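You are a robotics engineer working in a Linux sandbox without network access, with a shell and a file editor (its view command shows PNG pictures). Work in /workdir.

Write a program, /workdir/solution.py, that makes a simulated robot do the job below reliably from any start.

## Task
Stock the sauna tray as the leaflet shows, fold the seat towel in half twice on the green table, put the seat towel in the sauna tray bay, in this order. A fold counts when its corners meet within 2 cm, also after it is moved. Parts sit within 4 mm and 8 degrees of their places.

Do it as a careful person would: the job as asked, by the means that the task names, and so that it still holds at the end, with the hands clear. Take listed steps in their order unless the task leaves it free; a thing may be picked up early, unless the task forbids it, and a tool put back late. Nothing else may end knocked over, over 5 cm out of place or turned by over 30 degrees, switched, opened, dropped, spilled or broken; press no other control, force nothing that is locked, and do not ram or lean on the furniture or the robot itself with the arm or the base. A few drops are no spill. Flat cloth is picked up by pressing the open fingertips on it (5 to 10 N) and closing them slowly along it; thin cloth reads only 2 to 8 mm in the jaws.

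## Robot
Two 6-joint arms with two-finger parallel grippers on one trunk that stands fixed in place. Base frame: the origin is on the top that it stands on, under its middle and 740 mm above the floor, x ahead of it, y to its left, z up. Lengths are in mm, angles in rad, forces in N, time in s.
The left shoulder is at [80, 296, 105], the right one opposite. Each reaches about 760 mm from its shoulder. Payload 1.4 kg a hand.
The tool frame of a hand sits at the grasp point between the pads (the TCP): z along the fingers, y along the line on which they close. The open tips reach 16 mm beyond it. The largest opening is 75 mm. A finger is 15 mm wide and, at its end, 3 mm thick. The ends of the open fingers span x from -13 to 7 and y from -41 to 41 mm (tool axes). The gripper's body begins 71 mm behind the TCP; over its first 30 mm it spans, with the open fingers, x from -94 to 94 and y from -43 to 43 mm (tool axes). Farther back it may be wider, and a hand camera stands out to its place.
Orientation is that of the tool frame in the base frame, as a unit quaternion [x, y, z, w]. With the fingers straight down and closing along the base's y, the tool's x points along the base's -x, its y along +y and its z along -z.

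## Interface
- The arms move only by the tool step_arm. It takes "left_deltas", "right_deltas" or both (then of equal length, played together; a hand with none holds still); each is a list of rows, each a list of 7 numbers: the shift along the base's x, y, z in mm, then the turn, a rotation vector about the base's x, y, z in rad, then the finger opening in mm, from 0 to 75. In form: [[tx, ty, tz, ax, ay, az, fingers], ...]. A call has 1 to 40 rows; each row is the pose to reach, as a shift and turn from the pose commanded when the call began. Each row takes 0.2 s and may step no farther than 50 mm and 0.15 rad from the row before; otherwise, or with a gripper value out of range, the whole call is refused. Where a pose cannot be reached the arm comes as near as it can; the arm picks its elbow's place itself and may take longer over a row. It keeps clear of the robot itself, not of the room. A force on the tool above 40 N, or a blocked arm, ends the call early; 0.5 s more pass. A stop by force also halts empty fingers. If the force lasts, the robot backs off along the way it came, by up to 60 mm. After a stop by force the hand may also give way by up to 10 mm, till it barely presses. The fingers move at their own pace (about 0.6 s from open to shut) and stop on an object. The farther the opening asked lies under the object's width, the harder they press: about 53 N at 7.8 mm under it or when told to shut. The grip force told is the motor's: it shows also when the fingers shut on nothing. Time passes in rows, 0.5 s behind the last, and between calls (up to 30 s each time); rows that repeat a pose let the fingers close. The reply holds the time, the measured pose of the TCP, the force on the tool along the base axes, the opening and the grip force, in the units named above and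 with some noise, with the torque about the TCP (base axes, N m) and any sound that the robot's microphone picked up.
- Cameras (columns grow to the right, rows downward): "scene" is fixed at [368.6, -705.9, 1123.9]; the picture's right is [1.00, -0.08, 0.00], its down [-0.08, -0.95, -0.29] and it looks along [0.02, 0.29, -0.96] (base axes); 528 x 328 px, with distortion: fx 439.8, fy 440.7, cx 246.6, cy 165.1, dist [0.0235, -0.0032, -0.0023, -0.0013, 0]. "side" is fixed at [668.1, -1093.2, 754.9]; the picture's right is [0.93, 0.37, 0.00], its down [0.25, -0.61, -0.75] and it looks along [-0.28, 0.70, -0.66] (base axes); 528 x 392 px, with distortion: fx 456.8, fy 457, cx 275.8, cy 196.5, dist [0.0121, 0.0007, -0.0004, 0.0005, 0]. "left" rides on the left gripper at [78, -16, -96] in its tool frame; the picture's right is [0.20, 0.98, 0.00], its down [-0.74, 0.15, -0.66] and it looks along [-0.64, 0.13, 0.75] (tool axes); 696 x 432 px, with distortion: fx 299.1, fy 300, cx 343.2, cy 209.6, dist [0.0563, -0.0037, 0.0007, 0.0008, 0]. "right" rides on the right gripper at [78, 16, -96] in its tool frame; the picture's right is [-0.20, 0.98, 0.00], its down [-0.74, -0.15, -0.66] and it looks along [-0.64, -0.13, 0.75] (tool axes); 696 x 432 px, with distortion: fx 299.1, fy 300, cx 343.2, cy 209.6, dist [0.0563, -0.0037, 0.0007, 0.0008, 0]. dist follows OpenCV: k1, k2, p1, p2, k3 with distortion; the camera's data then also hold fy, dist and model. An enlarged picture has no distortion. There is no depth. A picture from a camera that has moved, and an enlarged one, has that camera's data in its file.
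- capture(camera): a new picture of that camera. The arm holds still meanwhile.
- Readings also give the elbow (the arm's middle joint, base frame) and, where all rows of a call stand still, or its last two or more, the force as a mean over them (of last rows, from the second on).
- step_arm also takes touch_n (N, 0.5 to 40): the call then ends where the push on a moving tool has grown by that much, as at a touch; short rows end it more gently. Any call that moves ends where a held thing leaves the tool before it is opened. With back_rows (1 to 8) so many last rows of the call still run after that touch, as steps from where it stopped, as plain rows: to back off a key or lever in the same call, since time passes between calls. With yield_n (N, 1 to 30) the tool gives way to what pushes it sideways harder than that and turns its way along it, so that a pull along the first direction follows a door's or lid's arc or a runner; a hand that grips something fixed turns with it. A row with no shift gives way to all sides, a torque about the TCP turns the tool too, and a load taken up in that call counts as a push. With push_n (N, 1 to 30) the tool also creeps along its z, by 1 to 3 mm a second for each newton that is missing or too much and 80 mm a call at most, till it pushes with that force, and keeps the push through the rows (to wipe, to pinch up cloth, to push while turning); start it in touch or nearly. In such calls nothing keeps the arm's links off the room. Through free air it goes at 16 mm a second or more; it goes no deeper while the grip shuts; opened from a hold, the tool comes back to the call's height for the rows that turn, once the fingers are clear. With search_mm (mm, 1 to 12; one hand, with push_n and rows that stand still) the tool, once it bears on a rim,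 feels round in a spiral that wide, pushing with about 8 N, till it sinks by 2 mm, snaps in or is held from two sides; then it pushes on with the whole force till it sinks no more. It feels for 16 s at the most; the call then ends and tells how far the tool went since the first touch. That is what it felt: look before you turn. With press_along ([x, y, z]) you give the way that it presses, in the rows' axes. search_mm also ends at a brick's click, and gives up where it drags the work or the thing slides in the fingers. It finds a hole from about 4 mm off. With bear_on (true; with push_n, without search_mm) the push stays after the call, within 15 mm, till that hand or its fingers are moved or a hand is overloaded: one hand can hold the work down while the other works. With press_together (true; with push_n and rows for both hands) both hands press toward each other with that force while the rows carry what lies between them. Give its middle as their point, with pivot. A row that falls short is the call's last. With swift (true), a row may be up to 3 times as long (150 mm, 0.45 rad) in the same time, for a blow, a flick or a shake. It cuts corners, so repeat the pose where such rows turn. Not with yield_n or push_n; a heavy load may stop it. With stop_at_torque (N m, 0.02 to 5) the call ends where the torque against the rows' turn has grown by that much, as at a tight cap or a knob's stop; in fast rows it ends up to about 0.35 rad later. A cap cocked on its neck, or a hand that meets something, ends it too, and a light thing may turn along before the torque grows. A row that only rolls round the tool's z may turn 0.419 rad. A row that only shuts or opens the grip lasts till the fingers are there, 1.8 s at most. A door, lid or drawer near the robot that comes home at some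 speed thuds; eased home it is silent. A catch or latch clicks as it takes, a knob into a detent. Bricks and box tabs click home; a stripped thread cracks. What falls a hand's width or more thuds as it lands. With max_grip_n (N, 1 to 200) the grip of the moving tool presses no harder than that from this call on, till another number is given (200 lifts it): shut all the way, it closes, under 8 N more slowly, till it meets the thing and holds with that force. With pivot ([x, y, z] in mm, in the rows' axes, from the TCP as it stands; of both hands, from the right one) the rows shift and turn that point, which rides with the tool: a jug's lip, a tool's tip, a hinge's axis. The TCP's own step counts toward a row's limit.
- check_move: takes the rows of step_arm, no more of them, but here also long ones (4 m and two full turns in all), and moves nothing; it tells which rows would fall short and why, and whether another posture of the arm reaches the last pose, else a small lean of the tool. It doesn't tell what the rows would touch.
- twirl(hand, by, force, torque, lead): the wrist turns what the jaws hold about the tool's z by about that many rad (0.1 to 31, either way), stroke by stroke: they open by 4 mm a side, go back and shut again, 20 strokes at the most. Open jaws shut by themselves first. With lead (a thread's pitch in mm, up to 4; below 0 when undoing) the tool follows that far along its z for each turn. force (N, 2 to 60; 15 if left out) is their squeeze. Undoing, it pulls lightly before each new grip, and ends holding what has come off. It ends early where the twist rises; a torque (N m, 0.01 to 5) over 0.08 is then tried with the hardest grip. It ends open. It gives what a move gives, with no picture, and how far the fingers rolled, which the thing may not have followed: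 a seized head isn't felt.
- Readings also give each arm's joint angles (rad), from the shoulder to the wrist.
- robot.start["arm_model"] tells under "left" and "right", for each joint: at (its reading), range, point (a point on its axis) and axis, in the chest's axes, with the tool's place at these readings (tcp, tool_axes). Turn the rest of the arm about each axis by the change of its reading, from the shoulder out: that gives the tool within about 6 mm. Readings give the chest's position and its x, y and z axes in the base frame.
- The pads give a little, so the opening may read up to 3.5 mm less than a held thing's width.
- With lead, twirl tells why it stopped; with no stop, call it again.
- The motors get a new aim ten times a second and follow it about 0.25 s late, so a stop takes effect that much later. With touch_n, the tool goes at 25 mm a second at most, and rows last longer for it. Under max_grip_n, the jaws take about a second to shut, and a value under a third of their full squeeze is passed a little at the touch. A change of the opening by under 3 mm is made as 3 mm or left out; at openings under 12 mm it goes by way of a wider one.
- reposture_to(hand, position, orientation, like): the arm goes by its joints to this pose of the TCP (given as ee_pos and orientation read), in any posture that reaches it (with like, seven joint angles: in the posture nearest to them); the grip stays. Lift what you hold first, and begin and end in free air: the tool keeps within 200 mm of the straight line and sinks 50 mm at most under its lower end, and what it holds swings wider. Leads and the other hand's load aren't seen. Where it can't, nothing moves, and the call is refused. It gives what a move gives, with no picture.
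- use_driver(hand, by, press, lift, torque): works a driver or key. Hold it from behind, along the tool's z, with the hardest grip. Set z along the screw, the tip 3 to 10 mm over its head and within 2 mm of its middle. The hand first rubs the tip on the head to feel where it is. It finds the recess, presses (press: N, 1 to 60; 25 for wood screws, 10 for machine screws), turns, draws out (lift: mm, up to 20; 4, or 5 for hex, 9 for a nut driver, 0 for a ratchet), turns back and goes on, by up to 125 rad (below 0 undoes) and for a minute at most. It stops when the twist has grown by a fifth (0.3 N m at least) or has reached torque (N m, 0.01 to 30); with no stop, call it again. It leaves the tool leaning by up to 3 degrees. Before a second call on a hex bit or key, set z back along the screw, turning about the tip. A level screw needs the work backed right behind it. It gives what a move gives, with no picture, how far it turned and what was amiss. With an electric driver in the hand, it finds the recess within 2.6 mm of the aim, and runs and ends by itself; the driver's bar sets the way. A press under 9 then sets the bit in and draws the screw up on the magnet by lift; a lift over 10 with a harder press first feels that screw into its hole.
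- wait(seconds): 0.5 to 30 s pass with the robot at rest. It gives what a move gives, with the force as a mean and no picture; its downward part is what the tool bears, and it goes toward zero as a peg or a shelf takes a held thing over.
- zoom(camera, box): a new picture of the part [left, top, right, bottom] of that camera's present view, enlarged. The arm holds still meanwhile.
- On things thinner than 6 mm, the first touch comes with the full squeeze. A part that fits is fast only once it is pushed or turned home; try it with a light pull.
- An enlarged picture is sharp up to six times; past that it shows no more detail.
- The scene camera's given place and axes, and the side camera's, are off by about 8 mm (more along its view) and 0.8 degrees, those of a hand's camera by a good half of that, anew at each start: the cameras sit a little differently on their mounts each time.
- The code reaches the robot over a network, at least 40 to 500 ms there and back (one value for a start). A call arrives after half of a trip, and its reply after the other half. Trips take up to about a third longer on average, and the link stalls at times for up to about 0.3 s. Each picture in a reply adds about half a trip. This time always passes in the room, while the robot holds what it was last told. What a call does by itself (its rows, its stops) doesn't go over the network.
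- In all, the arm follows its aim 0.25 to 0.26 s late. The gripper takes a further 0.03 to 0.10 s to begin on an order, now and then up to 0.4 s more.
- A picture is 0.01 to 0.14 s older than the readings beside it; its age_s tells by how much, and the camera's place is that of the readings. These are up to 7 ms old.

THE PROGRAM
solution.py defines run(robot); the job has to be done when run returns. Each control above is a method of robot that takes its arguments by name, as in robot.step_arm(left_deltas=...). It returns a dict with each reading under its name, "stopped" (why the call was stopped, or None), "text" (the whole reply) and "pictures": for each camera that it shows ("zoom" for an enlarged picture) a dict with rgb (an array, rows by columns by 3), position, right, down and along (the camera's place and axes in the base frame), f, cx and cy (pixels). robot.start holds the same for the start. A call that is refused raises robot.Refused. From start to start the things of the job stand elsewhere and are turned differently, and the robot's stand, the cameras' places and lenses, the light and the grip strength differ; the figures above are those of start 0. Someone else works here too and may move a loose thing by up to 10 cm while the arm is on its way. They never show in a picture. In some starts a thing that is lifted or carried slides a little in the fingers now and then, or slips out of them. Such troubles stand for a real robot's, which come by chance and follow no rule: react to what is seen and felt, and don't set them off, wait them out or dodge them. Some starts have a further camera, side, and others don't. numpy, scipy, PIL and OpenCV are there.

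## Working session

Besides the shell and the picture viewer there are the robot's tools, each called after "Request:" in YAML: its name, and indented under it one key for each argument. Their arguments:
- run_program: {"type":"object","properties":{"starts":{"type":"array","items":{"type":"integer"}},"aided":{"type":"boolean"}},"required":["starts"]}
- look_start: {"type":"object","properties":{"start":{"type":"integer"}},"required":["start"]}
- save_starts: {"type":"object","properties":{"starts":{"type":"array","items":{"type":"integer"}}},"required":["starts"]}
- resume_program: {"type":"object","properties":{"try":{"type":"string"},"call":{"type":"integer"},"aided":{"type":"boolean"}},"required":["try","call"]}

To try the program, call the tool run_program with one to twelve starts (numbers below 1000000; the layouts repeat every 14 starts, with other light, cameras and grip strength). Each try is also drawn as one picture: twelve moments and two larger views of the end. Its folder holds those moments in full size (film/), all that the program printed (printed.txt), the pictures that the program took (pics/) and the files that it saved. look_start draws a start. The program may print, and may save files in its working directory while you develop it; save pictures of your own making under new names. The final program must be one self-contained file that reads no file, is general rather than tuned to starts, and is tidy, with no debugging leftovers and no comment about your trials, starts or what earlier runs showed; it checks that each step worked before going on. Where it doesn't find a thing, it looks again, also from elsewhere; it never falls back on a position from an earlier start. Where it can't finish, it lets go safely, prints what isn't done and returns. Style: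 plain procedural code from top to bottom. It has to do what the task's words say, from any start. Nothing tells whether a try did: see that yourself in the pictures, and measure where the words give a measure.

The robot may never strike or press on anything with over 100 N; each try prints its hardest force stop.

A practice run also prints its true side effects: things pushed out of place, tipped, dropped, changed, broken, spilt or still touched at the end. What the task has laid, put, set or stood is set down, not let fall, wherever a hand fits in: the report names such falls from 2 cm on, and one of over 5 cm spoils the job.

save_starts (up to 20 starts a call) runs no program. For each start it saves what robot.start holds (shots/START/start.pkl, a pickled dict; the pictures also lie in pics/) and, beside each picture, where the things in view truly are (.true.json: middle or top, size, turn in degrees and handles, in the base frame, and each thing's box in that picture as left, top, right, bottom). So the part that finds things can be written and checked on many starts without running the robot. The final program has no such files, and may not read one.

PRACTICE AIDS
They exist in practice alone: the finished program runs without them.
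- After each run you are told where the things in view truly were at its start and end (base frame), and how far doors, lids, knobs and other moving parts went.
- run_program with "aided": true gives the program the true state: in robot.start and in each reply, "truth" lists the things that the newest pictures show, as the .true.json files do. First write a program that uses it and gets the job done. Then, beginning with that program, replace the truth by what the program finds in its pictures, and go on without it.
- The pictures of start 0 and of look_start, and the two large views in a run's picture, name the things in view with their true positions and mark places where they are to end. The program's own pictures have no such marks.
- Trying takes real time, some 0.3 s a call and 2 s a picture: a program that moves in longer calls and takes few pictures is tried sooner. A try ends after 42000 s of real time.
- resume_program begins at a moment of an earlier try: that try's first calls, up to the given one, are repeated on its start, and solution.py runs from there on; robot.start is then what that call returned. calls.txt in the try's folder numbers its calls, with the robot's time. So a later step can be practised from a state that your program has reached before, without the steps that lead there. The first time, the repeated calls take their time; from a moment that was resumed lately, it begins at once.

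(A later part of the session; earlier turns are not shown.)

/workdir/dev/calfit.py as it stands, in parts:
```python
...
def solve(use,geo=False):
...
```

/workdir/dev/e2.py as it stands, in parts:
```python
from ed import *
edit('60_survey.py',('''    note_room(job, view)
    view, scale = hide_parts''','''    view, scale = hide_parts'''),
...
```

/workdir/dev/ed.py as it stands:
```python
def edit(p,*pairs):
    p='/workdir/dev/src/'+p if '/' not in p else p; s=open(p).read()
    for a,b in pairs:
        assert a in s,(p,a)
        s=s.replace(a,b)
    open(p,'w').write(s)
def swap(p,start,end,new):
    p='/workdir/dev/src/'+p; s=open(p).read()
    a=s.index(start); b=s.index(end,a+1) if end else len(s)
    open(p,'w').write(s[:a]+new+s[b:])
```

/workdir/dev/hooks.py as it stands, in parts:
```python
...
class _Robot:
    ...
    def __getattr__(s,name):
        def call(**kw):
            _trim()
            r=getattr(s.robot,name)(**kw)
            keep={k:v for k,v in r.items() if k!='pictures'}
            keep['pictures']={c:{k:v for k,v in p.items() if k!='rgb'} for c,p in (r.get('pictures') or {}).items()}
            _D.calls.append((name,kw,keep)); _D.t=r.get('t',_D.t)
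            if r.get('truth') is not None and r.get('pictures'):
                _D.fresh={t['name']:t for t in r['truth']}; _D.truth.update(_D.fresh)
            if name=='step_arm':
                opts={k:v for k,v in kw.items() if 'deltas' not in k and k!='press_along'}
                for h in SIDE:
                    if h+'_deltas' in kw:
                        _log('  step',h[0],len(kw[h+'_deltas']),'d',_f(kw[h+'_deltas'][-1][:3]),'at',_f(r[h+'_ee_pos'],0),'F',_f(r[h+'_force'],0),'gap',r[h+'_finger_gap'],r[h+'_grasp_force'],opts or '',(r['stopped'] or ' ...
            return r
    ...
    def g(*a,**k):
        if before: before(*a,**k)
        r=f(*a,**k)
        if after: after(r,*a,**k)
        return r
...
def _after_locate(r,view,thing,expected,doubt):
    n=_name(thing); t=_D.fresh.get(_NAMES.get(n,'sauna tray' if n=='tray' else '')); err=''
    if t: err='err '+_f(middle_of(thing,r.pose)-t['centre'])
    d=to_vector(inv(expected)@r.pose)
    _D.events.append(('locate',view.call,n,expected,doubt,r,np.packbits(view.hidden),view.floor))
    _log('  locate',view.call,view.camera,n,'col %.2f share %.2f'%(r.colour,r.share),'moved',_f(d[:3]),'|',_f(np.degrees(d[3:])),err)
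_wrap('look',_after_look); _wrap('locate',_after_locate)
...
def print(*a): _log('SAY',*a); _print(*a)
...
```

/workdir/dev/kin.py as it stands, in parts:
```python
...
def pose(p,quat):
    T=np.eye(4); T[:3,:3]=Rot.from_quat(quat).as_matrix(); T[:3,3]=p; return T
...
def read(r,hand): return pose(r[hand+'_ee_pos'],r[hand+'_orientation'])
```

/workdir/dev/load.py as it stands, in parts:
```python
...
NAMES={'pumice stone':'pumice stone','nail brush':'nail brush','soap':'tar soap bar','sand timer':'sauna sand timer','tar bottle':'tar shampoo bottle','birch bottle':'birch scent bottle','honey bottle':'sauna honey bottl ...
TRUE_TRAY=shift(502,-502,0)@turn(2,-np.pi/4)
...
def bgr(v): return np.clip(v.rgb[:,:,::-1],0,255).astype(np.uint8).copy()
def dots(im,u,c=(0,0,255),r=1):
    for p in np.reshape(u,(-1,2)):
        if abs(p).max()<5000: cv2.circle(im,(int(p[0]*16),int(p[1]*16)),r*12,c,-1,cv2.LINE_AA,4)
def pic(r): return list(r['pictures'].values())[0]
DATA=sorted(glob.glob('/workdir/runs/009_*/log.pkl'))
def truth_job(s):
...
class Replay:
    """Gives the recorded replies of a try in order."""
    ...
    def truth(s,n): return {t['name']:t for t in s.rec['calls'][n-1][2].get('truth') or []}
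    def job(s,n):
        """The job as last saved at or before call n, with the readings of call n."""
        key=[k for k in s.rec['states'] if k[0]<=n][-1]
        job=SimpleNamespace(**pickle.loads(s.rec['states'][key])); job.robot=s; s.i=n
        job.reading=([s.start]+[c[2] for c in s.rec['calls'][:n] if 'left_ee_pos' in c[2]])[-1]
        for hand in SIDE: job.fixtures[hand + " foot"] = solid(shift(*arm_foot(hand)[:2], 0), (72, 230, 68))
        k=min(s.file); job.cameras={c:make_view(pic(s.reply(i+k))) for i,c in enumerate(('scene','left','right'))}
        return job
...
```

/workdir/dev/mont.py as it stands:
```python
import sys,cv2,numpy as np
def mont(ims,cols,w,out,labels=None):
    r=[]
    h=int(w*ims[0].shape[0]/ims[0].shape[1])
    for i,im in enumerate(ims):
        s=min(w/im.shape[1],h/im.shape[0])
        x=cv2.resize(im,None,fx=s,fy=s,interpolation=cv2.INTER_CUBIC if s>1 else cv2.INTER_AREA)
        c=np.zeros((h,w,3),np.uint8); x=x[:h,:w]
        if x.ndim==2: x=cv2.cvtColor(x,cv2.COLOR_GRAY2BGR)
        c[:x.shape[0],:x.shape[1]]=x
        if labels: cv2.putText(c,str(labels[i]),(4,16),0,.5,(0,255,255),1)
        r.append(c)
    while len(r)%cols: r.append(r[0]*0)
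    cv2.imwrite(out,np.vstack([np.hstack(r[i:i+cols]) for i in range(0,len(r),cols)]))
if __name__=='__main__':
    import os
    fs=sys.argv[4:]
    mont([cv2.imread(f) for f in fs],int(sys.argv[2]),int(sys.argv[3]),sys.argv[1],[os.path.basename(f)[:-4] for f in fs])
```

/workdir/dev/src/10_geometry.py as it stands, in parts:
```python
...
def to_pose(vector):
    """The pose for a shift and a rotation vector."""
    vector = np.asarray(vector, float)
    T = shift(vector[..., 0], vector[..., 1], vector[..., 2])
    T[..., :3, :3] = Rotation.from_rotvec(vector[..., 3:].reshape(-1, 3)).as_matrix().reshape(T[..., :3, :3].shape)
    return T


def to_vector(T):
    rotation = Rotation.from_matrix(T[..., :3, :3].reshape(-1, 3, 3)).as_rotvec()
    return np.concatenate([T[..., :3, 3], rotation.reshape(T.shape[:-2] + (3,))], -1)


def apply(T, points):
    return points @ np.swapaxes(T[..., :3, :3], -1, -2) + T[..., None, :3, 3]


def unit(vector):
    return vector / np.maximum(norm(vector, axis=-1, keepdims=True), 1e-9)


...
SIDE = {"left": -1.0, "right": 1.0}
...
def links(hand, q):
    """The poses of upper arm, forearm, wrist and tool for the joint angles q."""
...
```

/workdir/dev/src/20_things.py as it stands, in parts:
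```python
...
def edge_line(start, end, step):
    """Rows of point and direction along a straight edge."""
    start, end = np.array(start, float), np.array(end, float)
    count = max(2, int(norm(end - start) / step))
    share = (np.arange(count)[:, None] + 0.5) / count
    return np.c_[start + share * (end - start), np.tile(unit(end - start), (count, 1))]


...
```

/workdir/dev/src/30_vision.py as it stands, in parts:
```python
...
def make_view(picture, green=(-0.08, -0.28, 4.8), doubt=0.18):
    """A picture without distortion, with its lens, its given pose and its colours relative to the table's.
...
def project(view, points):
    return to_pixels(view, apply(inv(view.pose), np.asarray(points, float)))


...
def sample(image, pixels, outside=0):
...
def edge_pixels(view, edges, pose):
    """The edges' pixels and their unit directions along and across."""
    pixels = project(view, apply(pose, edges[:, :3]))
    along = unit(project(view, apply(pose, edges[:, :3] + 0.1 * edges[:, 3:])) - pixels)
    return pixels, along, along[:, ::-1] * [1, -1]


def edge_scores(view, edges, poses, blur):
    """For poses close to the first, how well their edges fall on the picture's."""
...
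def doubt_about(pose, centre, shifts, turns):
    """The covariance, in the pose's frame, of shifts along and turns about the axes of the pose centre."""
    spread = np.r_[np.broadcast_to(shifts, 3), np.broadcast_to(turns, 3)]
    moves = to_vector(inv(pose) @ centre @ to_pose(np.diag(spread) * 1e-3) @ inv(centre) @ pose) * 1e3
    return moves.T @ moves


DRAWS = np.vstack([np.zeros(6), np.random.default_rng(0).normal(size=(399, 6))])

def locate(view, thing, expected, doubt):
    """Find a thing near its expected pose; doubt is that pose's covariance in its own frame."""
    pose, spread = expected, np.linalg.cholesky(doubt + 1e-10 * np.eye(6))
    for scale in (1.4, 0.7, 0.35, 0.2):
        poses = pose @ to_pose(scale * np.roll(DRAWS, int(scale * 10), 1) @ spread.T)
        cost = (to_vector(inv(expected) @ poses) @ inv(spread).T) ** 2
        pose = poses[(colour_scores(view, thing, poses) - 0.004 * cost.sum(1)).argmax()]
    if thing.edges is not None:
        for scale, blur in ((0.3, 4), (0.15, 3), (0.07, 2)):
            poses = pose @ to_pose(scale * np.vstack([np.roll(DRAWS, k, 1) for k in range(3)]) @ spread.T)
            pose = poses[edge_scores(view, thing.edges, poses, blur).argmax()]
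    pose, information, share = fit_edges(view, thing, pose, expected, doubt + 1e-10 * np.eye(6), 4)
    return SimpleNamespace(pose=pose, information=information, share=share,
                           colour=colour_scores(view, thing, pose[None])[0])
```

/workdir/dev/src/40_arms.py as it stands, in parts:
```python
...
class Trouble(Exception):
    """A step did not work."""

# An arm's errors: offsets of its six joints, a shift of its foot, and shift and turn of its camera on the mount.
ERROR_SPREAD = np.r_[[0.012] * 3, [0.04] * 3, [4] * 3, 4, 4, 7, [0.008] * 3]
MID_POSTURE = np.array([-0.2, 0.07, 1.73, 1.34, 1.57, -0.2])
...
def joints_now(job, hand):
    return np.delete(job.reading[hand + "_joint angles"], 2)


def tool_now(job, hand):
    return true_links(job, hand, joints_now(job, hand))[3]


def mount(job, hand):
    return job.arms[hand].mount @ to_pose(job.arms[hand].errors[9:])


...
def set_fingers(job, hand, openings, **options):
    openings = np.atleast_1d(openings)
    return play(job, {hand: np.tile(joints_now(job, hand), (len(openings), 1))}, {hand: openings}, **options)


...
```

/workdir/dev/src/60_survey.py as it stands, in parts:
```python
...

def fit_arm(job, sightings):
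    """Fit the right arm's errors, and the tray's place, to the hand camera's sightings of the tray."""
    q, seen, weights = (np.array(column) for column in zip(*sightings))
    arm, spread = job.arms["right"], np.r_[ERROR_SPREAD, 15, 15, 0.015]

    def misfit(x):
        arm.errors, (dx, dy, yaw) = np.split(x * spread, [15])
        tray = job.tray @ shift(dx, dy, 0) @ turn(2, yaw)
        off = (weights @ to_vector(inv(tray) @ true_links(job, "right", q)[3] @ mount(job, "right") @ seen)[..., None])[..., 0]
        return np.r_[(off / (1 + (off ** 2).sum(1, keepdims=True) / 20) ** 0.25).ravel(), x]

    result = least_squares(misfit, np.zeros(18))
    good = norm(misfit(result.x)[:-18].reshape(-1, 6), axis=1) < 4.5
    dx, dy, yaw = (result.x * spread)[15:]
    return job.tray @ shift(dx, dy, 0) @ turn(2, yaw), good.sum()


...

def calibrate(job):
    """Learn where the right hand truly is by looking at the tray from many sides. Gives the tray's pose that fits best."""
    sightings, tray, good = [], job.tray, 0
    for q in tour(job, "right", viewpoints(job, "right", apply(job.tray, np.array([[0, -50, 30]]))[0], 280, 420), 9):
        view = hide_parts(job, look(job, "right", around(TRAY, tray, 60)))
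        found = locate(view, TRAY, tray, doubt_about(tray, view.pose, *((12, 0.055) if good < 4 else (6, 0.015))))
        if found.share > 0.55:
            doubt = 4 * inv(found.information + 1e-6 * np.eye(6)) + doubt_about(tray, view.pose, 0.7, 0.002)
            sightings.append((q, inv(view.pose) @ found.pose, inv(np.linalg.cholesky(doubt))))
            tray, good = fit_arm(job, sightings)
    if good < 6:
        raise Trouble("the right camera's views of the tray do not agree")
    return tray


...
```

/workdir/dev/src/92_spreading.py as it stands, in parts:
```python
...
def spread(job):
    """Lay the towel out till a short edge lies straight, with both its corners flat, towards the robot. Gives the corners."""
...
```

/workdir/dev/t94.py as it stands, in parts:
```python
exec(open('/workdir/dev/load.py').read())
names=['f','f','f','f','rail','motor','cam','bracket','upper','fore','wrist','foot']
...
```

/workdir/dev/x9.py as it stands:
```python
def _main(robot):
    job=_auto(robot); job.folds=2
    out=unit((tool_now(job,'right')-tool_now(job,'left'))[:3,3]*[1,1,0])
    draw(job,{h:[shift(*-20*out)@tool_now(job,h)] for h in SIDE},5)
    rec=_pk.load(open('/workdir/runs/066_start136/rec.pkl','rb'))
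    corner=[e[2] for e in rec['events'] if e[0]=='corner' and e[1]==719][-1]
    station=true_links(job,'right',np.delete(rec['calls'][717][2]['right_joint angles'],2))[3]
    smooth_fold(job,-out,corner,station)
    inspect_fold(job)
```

View /workdir/tmp/m.png

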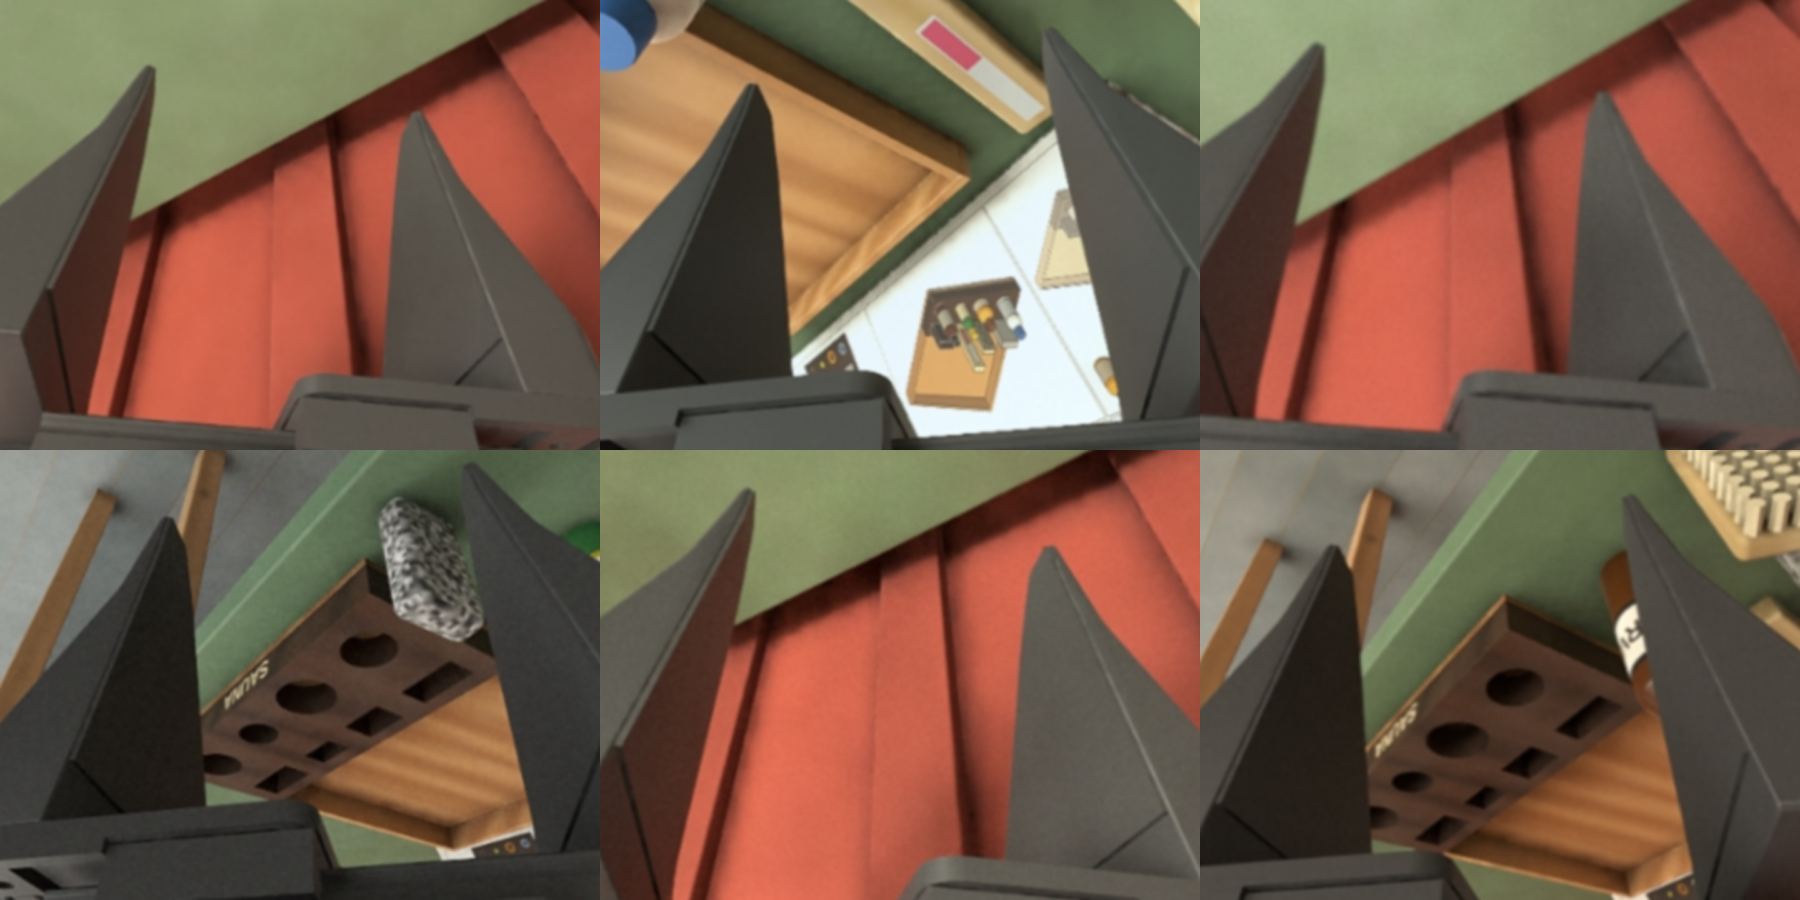

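```bash
cd /workdir && cat > dev/t96.py <<'E'
exec(open('/workdir/dev/load.py').read())
import os
from scipy.sparse import lil_matrix
data=[]
for f in sorted(glob.glob('/workdir/shots/*/start.pkl')):
    S=pickle.load(open(f,'rb'))
    for h in SIDE:
        v=make_view(S['pictures'][h]); v.pose=inv(links(h,np.delete(S[h+'_joint angles'],2))[3])@v.pose; v.colour=v.bare=None
        data.append(SimpleNamespace(name=f.split('/')[-2]+h[0],v=v,gap=S[h+'_finger_gap'],e=np.zeros(6)))
print(len(data),np.mean([d.v.pose[:3,3] for d in data[1::2]],0),np.std([d.v.pose[:3,3] for d in data[1::2]],0))
SP=np.array([4,4,7,.008,.008,.008])
def verts(p): return np.array([[p[0],0,-55],[p[1],0,p[2]],[p[3],0,16],[p[4],p[5],16],[p[6],p[7],p[8]],[p[9],p[10],-55]])
p0=np.array([-82,-10,10,2,5,3,7,7,-20,7,26.]); p=p0.copy(); PS=np.array([20,10,10,5,2,2,1,4,10,1,8.])
SEG=[(0,1),(1,2),(3,4),(4,5)]
def segs(p,g):
    V=verts(p)+[0,g/2,0]; return np.array([[V[a]*[1,s,1],V[b]*[1,s,1]] for s in(-1,1) for a,b in SEG])
def edges(p,g):
    rows=[edge_line(a,b,3) for a,b in segs(p,g)]; ids=np.concatenate([[i]*len(r) for i,r in enumerate(rows)]); rows=np.vstack(rows)
    k=(rows[:,0]>-60); return rows[k],ids[k]
def pose_of(d,e): return d.v.pose@inv(d.v.pose@to_pose(e))
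for it in range(5):
    obs=[]
    for k,d in enumerate(data):
        E,ids=edges(p,d.gap)
        if it<3:
            d.e=np.zeros(6)
            for sc,blur in ((1.2,4),(.5,3),(.2,2)):
                es=d.e+sc*SP*np.vstack([np.roll(DRAWS,j,1) for j in range(3)]); d.e=es[edge_scores(d.v,E,pose_of(d,es),blur).argmax()]
        px,al,ac=edge_pixels(d.v,E,pose_of(d,d.e)); w=[8,5,4,3,2.5][it]; st=np.arange(-w,w+.1,.25)
        prof=np.mean([sample(d.v.rgb,px[:,None]+ac[:,None]*st[:,None]+j*al[:,None]) for j in(-1,0,1)],0)
        sl=norm(prof[:,4:]-prof[:,:-4],axis=2); b=sl.argmax(1); ok=(sl.max(1)>8)&(b>0)&(b<sl.shape[1]-1)
        obs.append((ids[ok],(px+ac*st[2:-2][b][:,None])[ok]))
    def one(d,p,e,o):
        P=project(d.v,apply(pose_of(d,e),segs(p,d.gap).reshape(-1,3))).reshape(-1,2,2)[o[0]]
        u=unit(P[:,1]-P[:,0]); r=(o[1]-P[:,0])[:,0]*u[:,1]-(o[1]-P[:,0])[:,1]*u[:,0]
        return np.r_[r/(1+r*r)**.25,e/SP]
    for _ in range(4):
        H=np.zeros((11+6*len(data),)*2); g=np.zeros(len(H)); H[:11,:11]=np.diag(PS**-2); g[:11]=(p-p0)/PS**2
        for k,(d,o) in enumerate(zip(data,obs)):
            x=np.r_[p,d.e]; r=one(d,p,d.e,o); J=np.array([(one(d,(x+dx)[:11],(x+dx)[11:],o)-r)/1e-5 for dx in np.eye(17)*1e-5]).T
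            i=np.r_[:11,11+6*k:17+6*k]; H[np.ix_(i,i)]+=J.T@J; g[i]+=J.T@r; d.r=np.median(abs(r[:-6]))
        s=np.linalg.solve(H,-g); p+=s[:11]
        for k,d in enumerate(data): d.e=d.e+s[11+6*k:17+6*k]
    print(it,p,np.percentile([d.r for d in data],[50,90,100]))
Es=np.array([d.e for d in data])*[1,1,1,57,57,57]; print(Es.mean(0),Es.std(0)); print(verts(p))
ims=[]
for d in sorted(data,key=lambda d:-d.r)[:2]+data[:1]:
    im=bgr(d.v); dots(im,project(d.v,apply(pose_of(d,d.e),edges(p,d.gap)[0][:,:3])),(0,255,255)); ims.append(im[120:420,120:600])
mont(ims,3,600,'/workdir/tmp/m.png')
E
time python dev/t96.py
```

```text
68 [ 78.01  16.96 -95.09] [0.39 0.19 0.41]
0 [-58.32 -12.    11.3   -4.48   5.3    1.82   7.93   6.47 -17.07  10.76  19.28] [0.43 0.59 0.69]
1 [-56.68 -16.07   5.53  -6.47   5.3    2.17   7.88   5.95 -15.27  10.75  19.31] [0.23 0.26 0.33]
2 [-56.3  -18.63   2.22  -6.65   5.24   2.28   7.78   5.85 -14.77  10.87  19.18] [0.2  0.25 0.3 ]
3 [-56.16 -19.04   1.8   -6.68   5.31   2.22   7.78   5.8  -14.7   10.91  19.14] [0.22 0.25 0.28]
4 [-56.17 -19.06   1.8   -6.67   5.3    2.21   7.77   5.8  -14.74  10.95  19.09] [0.22 0.25 0.27]
[-1.45  0.99  2.16  0.12  0.04 -0.06] [2.51 2.73 6.68 0.32 0.28 0.77]
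[[-56.17   0.   -55.  ]
 [-19.06   0.     1.8 ]
 [ -6.67   0.    16.  ]
 [  5.3    2.21  16.  ]
 [  7.77   5.8  -14.74]
 [ 10.95  19.09 -55.  ]]
real	0m21.745s
user	0m19.767s
sys	0m2.626s
```

View /workdir/tmp/m.png

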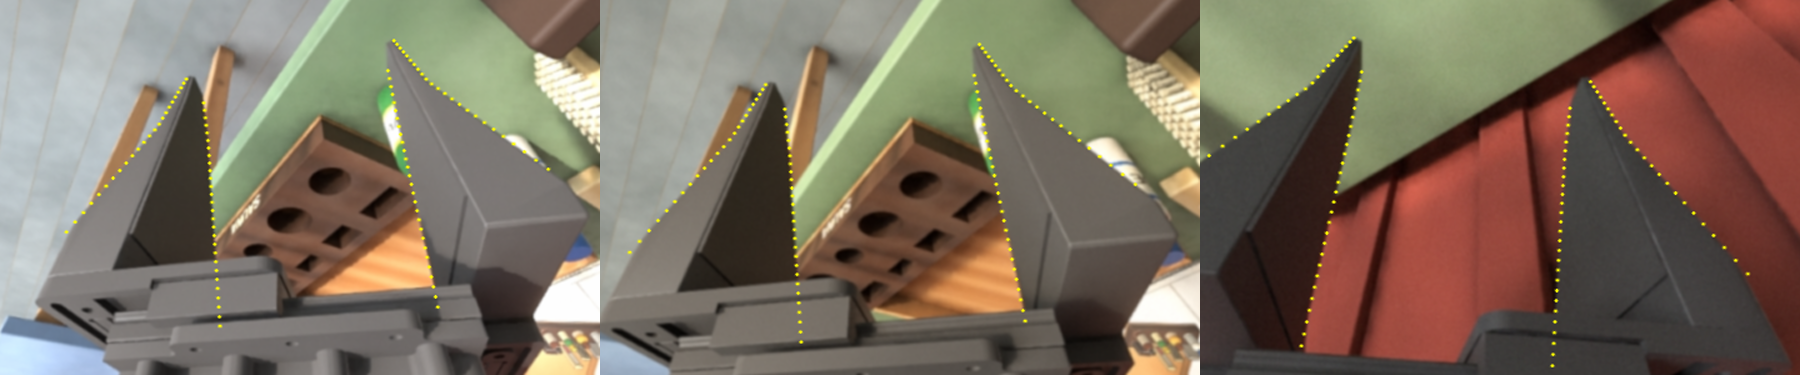

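```bash
cd /workdir && sed -i 's/def verts(p): return .*/def verts(p): return np.array([[p[0],p[9],-24],[p[1],p[9],p[2]],[p[3],p[9],16],[p[4],p[5],16],[p[6],p[7],p[8]],[p[6]+2,p[10],-46]])/; s/^p0=np.array(\[.*\]); p=p0.copy(); PS=.*/p0=np.array([-36,-19,2,-7,5,2.2,7.5,5.8,-15,0.5,16.]); p=p0.copy(); PS=np.array([20,10,10,5,2,2,1,4,10,1,8.])/' dev/t96.py && python dev/t96.py | tail -8
```

```text
4 [-35.53 -17.98   2.17  -5.75   6.44   2.4    7.43   6.85 -12.97   0.25  18.48] [0.21 0.24 0.25]
[-1.39  0.1   0.74  0.05  0.02 -0.02] [2.55 2.89 6.77 0.26 0.19 0.44]
[[-35.53   0.25 -24.  ]
 [-17.98   0.25   2.17]
 [ -5.75   0.25  16.  ]
 [  6.44   2.4   16.  ]
 [  7.43   6.85 -12.97]
 [  9.43  18.48 -46.  ]]
```

```bash
cd /workdir && cp -r dev/src tmp/src066 && cd dev && python - <<'E'
from ed import *
open('src/20_things.py','a').write('''
# The outline of the open fingers as their hand's camera sees it, in the tool frame: for each, two lines from root to tip.
FINGER_LINES = np.array([[(-35.5, 37.7, -24), (-18, 37.7, 2.2), (-5.8, 37.7, 16)], [(9.4, 56, -46), (7.4, 44.3, -13), (6.4, 39.9, 16)]])
FINGERS = SimpleNamespace(edges=np.vstack([edge_line(*line[i:i + 2] * [1, side, 1], 3) for line, i, side in product(FINGER_LINES, (0, 1), (-1, 1))]))
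''')
edit('30_vision.py',('''def locate(view''','''def match_edges(view, thing, pose, spread):
    """The pose at which the thing's edges fall best on the picture's, among those that the spread (a matrix) allows."""
    for scale, blur in ((1, 4), (0.5, 3), (0.23, 2)):
        poses = pose @ to_pose(scale * np.vstack([np.roll(DRAWS, k, 1) for k in range(3)]) @ spread.T)
        pose = poses[edge_scores(view, thing.edges, poses, blur).argmax()]
    return pose


def locate(view'''),('''        for scale, blur in ((0.3, 4), (0.15, 3), (0.07, 2)):
            poses = pose @ to_pose(scale * np.vstack([np.roll(DRAWS, k, 1) for k in range(3)]) @ spread.T)
            pose = poses[edge_scores(view, thing.edges, poses, blur).argmax()]
''','''        pose = match_edges(view, thing, pose, 0.3 * spread)
'''))
edit('40_arms.py',('''and shift and turn of its camera on the mount.
ERROR_SPREAD = np.r_[[0.012] * 3, [0.04] * 3, [4] * 3, 4, 4, 7, [0.008] * 3]''','''and a shift and turn of its camera about the fingers.
ERROR_SPREAD = np.repeat([0.012, 0.04, 4, 0.6, 0.005], 3)'''),('job.arms[hand].mount @ to_pose(job.arms[hand].errors[9:])','to_pose(job.arms[hand].errors[9:]) @ job.arms[hand].mount'))
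edit('60_survey.py',('''def fit_arm(job''','''def find_mount(job, hand):
    """Learn how a hand's camera sits on its mount from where it sees the open fingers."""
    set_fingers(job, hand, 75)
    view = make_view(job.robot.capture(camera=hand)["pictures"][hand])
    view.pose, tool = job.arms[hand].mount, np.eye(4)
    doubt = doubt_about(tool, view.pose, (4, 4, 9), 0.008)
    seen, _, share = fit_edges(view, FINGERS, match_edges(view, FINGERS, tool, np.linalg.cholesky(doubt)), tool, doubt, 4)
    if share < 0.6:
        raise Trouble(f"the {hand} camera does not show its fingers")
    job.arms[hand].mount = inv(seen) @ view.pose


def fit_arm(job'''))
E
cat > t97.py <<'E'
exec(open('/workdir/dev/load.py').read())
import os
new_mount=mount; set_fingers=lambda *a:0
old_mount=lambda job,hand: job.arms[hand].mount@to_pose(job.arms[hand].errors[9:])
_fe=fit_edges; shares=[]
def fit_edges(*a): r=_fe(*a); shares.append(r[2]); return r
for f in sorted(glob.glob('/workdir/shots/*/start.pkl')):
    S=pickle.load(open(f,'rb')); job=truth_job(f.split('/')[-2]); job.robot=SimpleNamespace(capture=lambda camera:S)
    for h in SIDE: find_mount(job,h)
print('shares',np.sort(shares)[[0,1,2,34,-1]])
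tot=[]
for run in sorted(glob.glob('/workdir/runs/06[56]_start*/rec.pkl')):
    R=Replay(run.split('/')[-2]); k=[k for k in R.rec['states'] if k[1]=='stock'][0][0]; c=[k for k in R.rec['states'] if k[1]=='calibrate'][-1][0]
    old=R.job(k); job=R.job(c); R.i=2; find_mount(job,'right'); S=[]
    for e in R.rec['events']:
        if e[0]=='locate' and e[2]=='tray' and c<e[1]<=k and e[5].share>.55:
            vp=R.looks[e[1]][3]; doubt=4*inv(e[5].information+1e-6*np.eye(6))+doubt_about(e[3],vp,.7,.002)
            S.append((joints_now(R.job(e[1]),'right'),inv(vp)@e[5].pose,inv(np.linalg.cholesky(doubt))))
    job.tray,good=fit_arm(job,S); out=[]
    for l in open(run[:-7]+'log.txt'):
        if '  held' in l:
            n=int(l.split()[0]); name=l.split('moved')[0].split(None,4)[4].strip(); t=R.truth(n).get(NAMES[name])
            if not t: continue
            job.reading=old.reading=[c[2] for c in R.rec['calls'][:n] if 'left_ee_pos' in c[2]][-1]
            out.append([apply(inv(tool_now(j,'right'))@j.tray@inv(TRUE_TRAY),np.array([t['centre']]))[0,1] for j in (old,job)]+[t['centre'][1]<-480 and t['centre'][2]>95])
    o=np.array(out); tot+=out; print(run.split('/')[-2],good,'share %.2f'%shares[-1],'y at tray',o[o[:,2]>0,:2].mean(0),'rms all',np.sqrt((o[:,:2]**2).mean(0)),job.arms['right'].errors[6:]*np.repeat([1,1,57],3).round(1),'oldz %.1f'%old.arms['right'].errors[8])
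o=np.array(tot); print(np.sqrt((o[:,:2]**2).mean(0)),np.sqrt((o[o[:,2]>0,:2]**2).mean(0)))
E
time python t97.py
```

```text
shares [0.82 0.83 0.83 0.91 0.95]
065_start112 7 share 0.87 y at tray [-1.16 -0.41] rms all [1.65 2.51] [-0.41 -1.07  0.84  0.56  0.33 -0.47  0.44 -0.56 -0.02] oldz -1.6
065_start116 9 share 0.89 y at tray [-0.74 -0.22] rms all [1.33 2.14] [-0.26  0.79  0.86  0.36  0.03 -0.35  0.47 -0.2  -0.03] oldz -0.4
065_start117 8 share 0.87 y at tray [0.59 0.84] rms all [1.68 1.95] [-0.19  0.75  2.    0.35 -0.23 -0.14  0.23 -0.37  0.02] oldz 1.8
065_start118 9 share 0.88 y at tray [-0.    0.58] rms all [1.87 2.26] [ 0.02  0.16  1.14  0.32 -0.19 -0.32  0.56 -0.47  0.02] oldz 0.4Traceback (most recent call last):
  File "/workdir/dev/t97.py", line 26, in <module>
    o=np.array(out); tot+=out; print(run.split('/')[-2],good,'share %.2f'%shares[-1],'y at tray',o[o[:,2]>0,:2].mean(0),'rms all',np.sqrt((o[:,:2]**2).mean(0)),job.arms['right'].errors[6:]*np.repeat([1,1,57],3).round(1),'oldz %.1f'%old.arms['right'].errors[8])
                                                                                                   ~^^^^^
IndexError: too many indices for array: array is 1-dimensional, but 2 were indexed

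real	0m21.344s
user	0m18.591s
sys	0m3.332s
```

```bash
cd /workdir/dev && python - <<'E'
s=open('t97.py').read()
a=s.index("    for l in open(run"); 
s=s[:a]+'''    for e in R.rec['events']:
        if e[0]=='tray':
            n=e[1]; j=R.job(n); t=j.load and R.truth(n).get(NAMES[j.load.name]); tt=R.truth(n).get('sauna tray')
            if not t or not tt or tt['centre']!=[502,-502,15]: continue
            c=apply(inv(R.looks[n][3])@e[2]@inv(TRUE_TRAY),np.array([t['centre']]))
            out.append([apply(M,c)[0,1] for M in (old_mount(old,'right'),job.arms['right'].mount,mount(job,'right'))])
    o=np.array(out).reshape(-1,3); tot+=out; d=to_vector(old_mount(old,'right')@inv(job.arms['right'].mount))*np.repeat([1,57],3); D.append(d)
    print(run.split('/')[-2][9:],good,'y',o.mean(0).round(1),(job.arms['right'].errors[9:]*np.repeat([1,57],3)).round(1),'old-new',d.round(1))
o=np.array(tot); print(np.sqrt((o**2).mean(0)),o.mean(0),np.mean(D,0),np.std(D,0))
'''
s=s.replace("tot=[]","tot=[];D=[]").replace("sorted(glob.glob('/workdir/shots/*/start.pkl'))","[]").replace("print('shares'","0 and print('shares'")
open('t97.py','w').write(s)
E
python t97.py 2>/dev/null
```

```text
112 7 y [1.3 0.2 0.4] [ 0.6  0.3 -0.5  0.4 -0.6 -0. ] old-new [ 0.9  1.2 -4.3  0.5 -0.6  0. ]
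116 9 y [0.3 0.1 0.1] [ 0.4  0.  -0.4  0.5 -0.2 -0. ] old-new [ 0.5  0.2 -2.2  0.5 -0.2 -0.1]
117 8 y [-0.3  0.1 -0.2] [ 0.3 -0.2 -0.1  0.2 -0.4  0. ] old-new [ 0.5 -0.4 -0.6  0.2 -0.4 -0.1]
118 9 y [-0.1  0.4  0.1] [ 0.3 -0.2 -0.3  0.6 -0.5  0. ] old-new [ 0.5 -0.3 -1.5  0.6 -0.5 -0.3]
120 8 y [nan nan nan] [ 0.1  0.2 -0.4  0.3  0.1 -0.1] old-new [-0.1  0.3 -2.5  0.3  0.  -0.5]
121 9 y [0.5 0.1 0.2] [ 0.1  0.2 -0.2  0.1  0.1 -0. ] old-new [ 0.1  0.4 -1.3  0.1  0.1 -0.1]
122 8 y [-0.1  0.1 -0.2] [ 0.7 -0.2 -0.5  0.3 -0.3 -0. ] old-new [ 1.1 -0.1 -2.9  0.3 -0.4 -0.2]
123 8 y [0.5 0.2 0.4] [ 0.5  0.3 -0.1  0.4 -0.2 -0.1] old-new [ 0.8  0.5 -0.2  0.4 -0.3 -0.2]
132 9 y [0.4 0.3 0.3] [ 0.1  0.1 -0.1  0.4 -0.2 -0. ] old-new [ 0.1  0.2 -0.9  0.4 -0.2 -0.1]
133 7 y [-0.1  0.2 -0.1] [-0.2 -0.2 -0.2  0.3  0.1  0. ] old-new [-0.3 -0.2 -0.6  0.3  0.1 -0.1]
134 8 y [0.1 0.2 0. ] [ 0.2 -0.1 -0.3  0.3  0.  -0. ] old-new [ 0.1  0.1 -2.3  0.4  0.  -0.4]
135 9 y [-0.4  0.2 -0.2] [-0.1 -0.4 -0.3  0.2 -0.2  0.1] old-new [-0.2 -0.6 -2.   0.3 -0.3 -0.3]
136 6 y [ 0.5 -0.2  0. ] [ 0.1  0.3 -0.5  0.3 -0.4 -0.1] old-new [ 0.1  0.9 -3.5  0.3 -0.4 -0.2]
137 9 y [0.6 0.  0.4] [ 0.3  0.5 -0.1  0.5 -0.5 -0.1] old-new [ 0.5  0.8 -0.7  0.5 -0.5 -0.2]
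138 8 y [0.2 0.2 0. ] [ 0.3 -0.1 -0.6  0.3 -0.1  0. ] old-new [ 0.6  0.1 -3.5  0.3 -0.2 -0.2]
139 8 y [0.2 0.2 0. ] [ 0.5 -0.1 -0.4  0.3 -0.3 -0. ] old-new [ 0.9  0.1 -2.6  0.4 -0.3 -0.1]
140 9 y [-0.2 -0.  -0.2] [ 0.1 -0.1 -0.4  0.4 -0.3  0.1] old-new [ 0.1  0.  -2.8  0.5 -0.4 -0.1]
141 6 y [1.  0.1 0.1] [ 0.5  0.  -0.7  0.2 -0.1 -0.1] old-new [ 0.5  1.  -6.7  0.3 -0.2 -0.4]
142 8 y [ 0.   0.1 -0.2] [ 0.4 -0.1 -0.7  0.4 -0.3  0. ] old-new [ 0.6  0.1 -4.7  0.5 -0.4 -0.2]
143 8 y [-0.2 -0.  -0.2] [ 0.2 -0.1 -0.5  0.1 -0.1 -0. ] old-new [ 0.2 -0.1 -3.   0.1 -0.1 -0.1]
[0.61 0.4  0.41] [0.25 0.13 0.05] [ 0.37  0.21 -2.43  0.36 -0.25 -0.19] [0.38 0.47 1.58 0.12 0.19 0.12]
```

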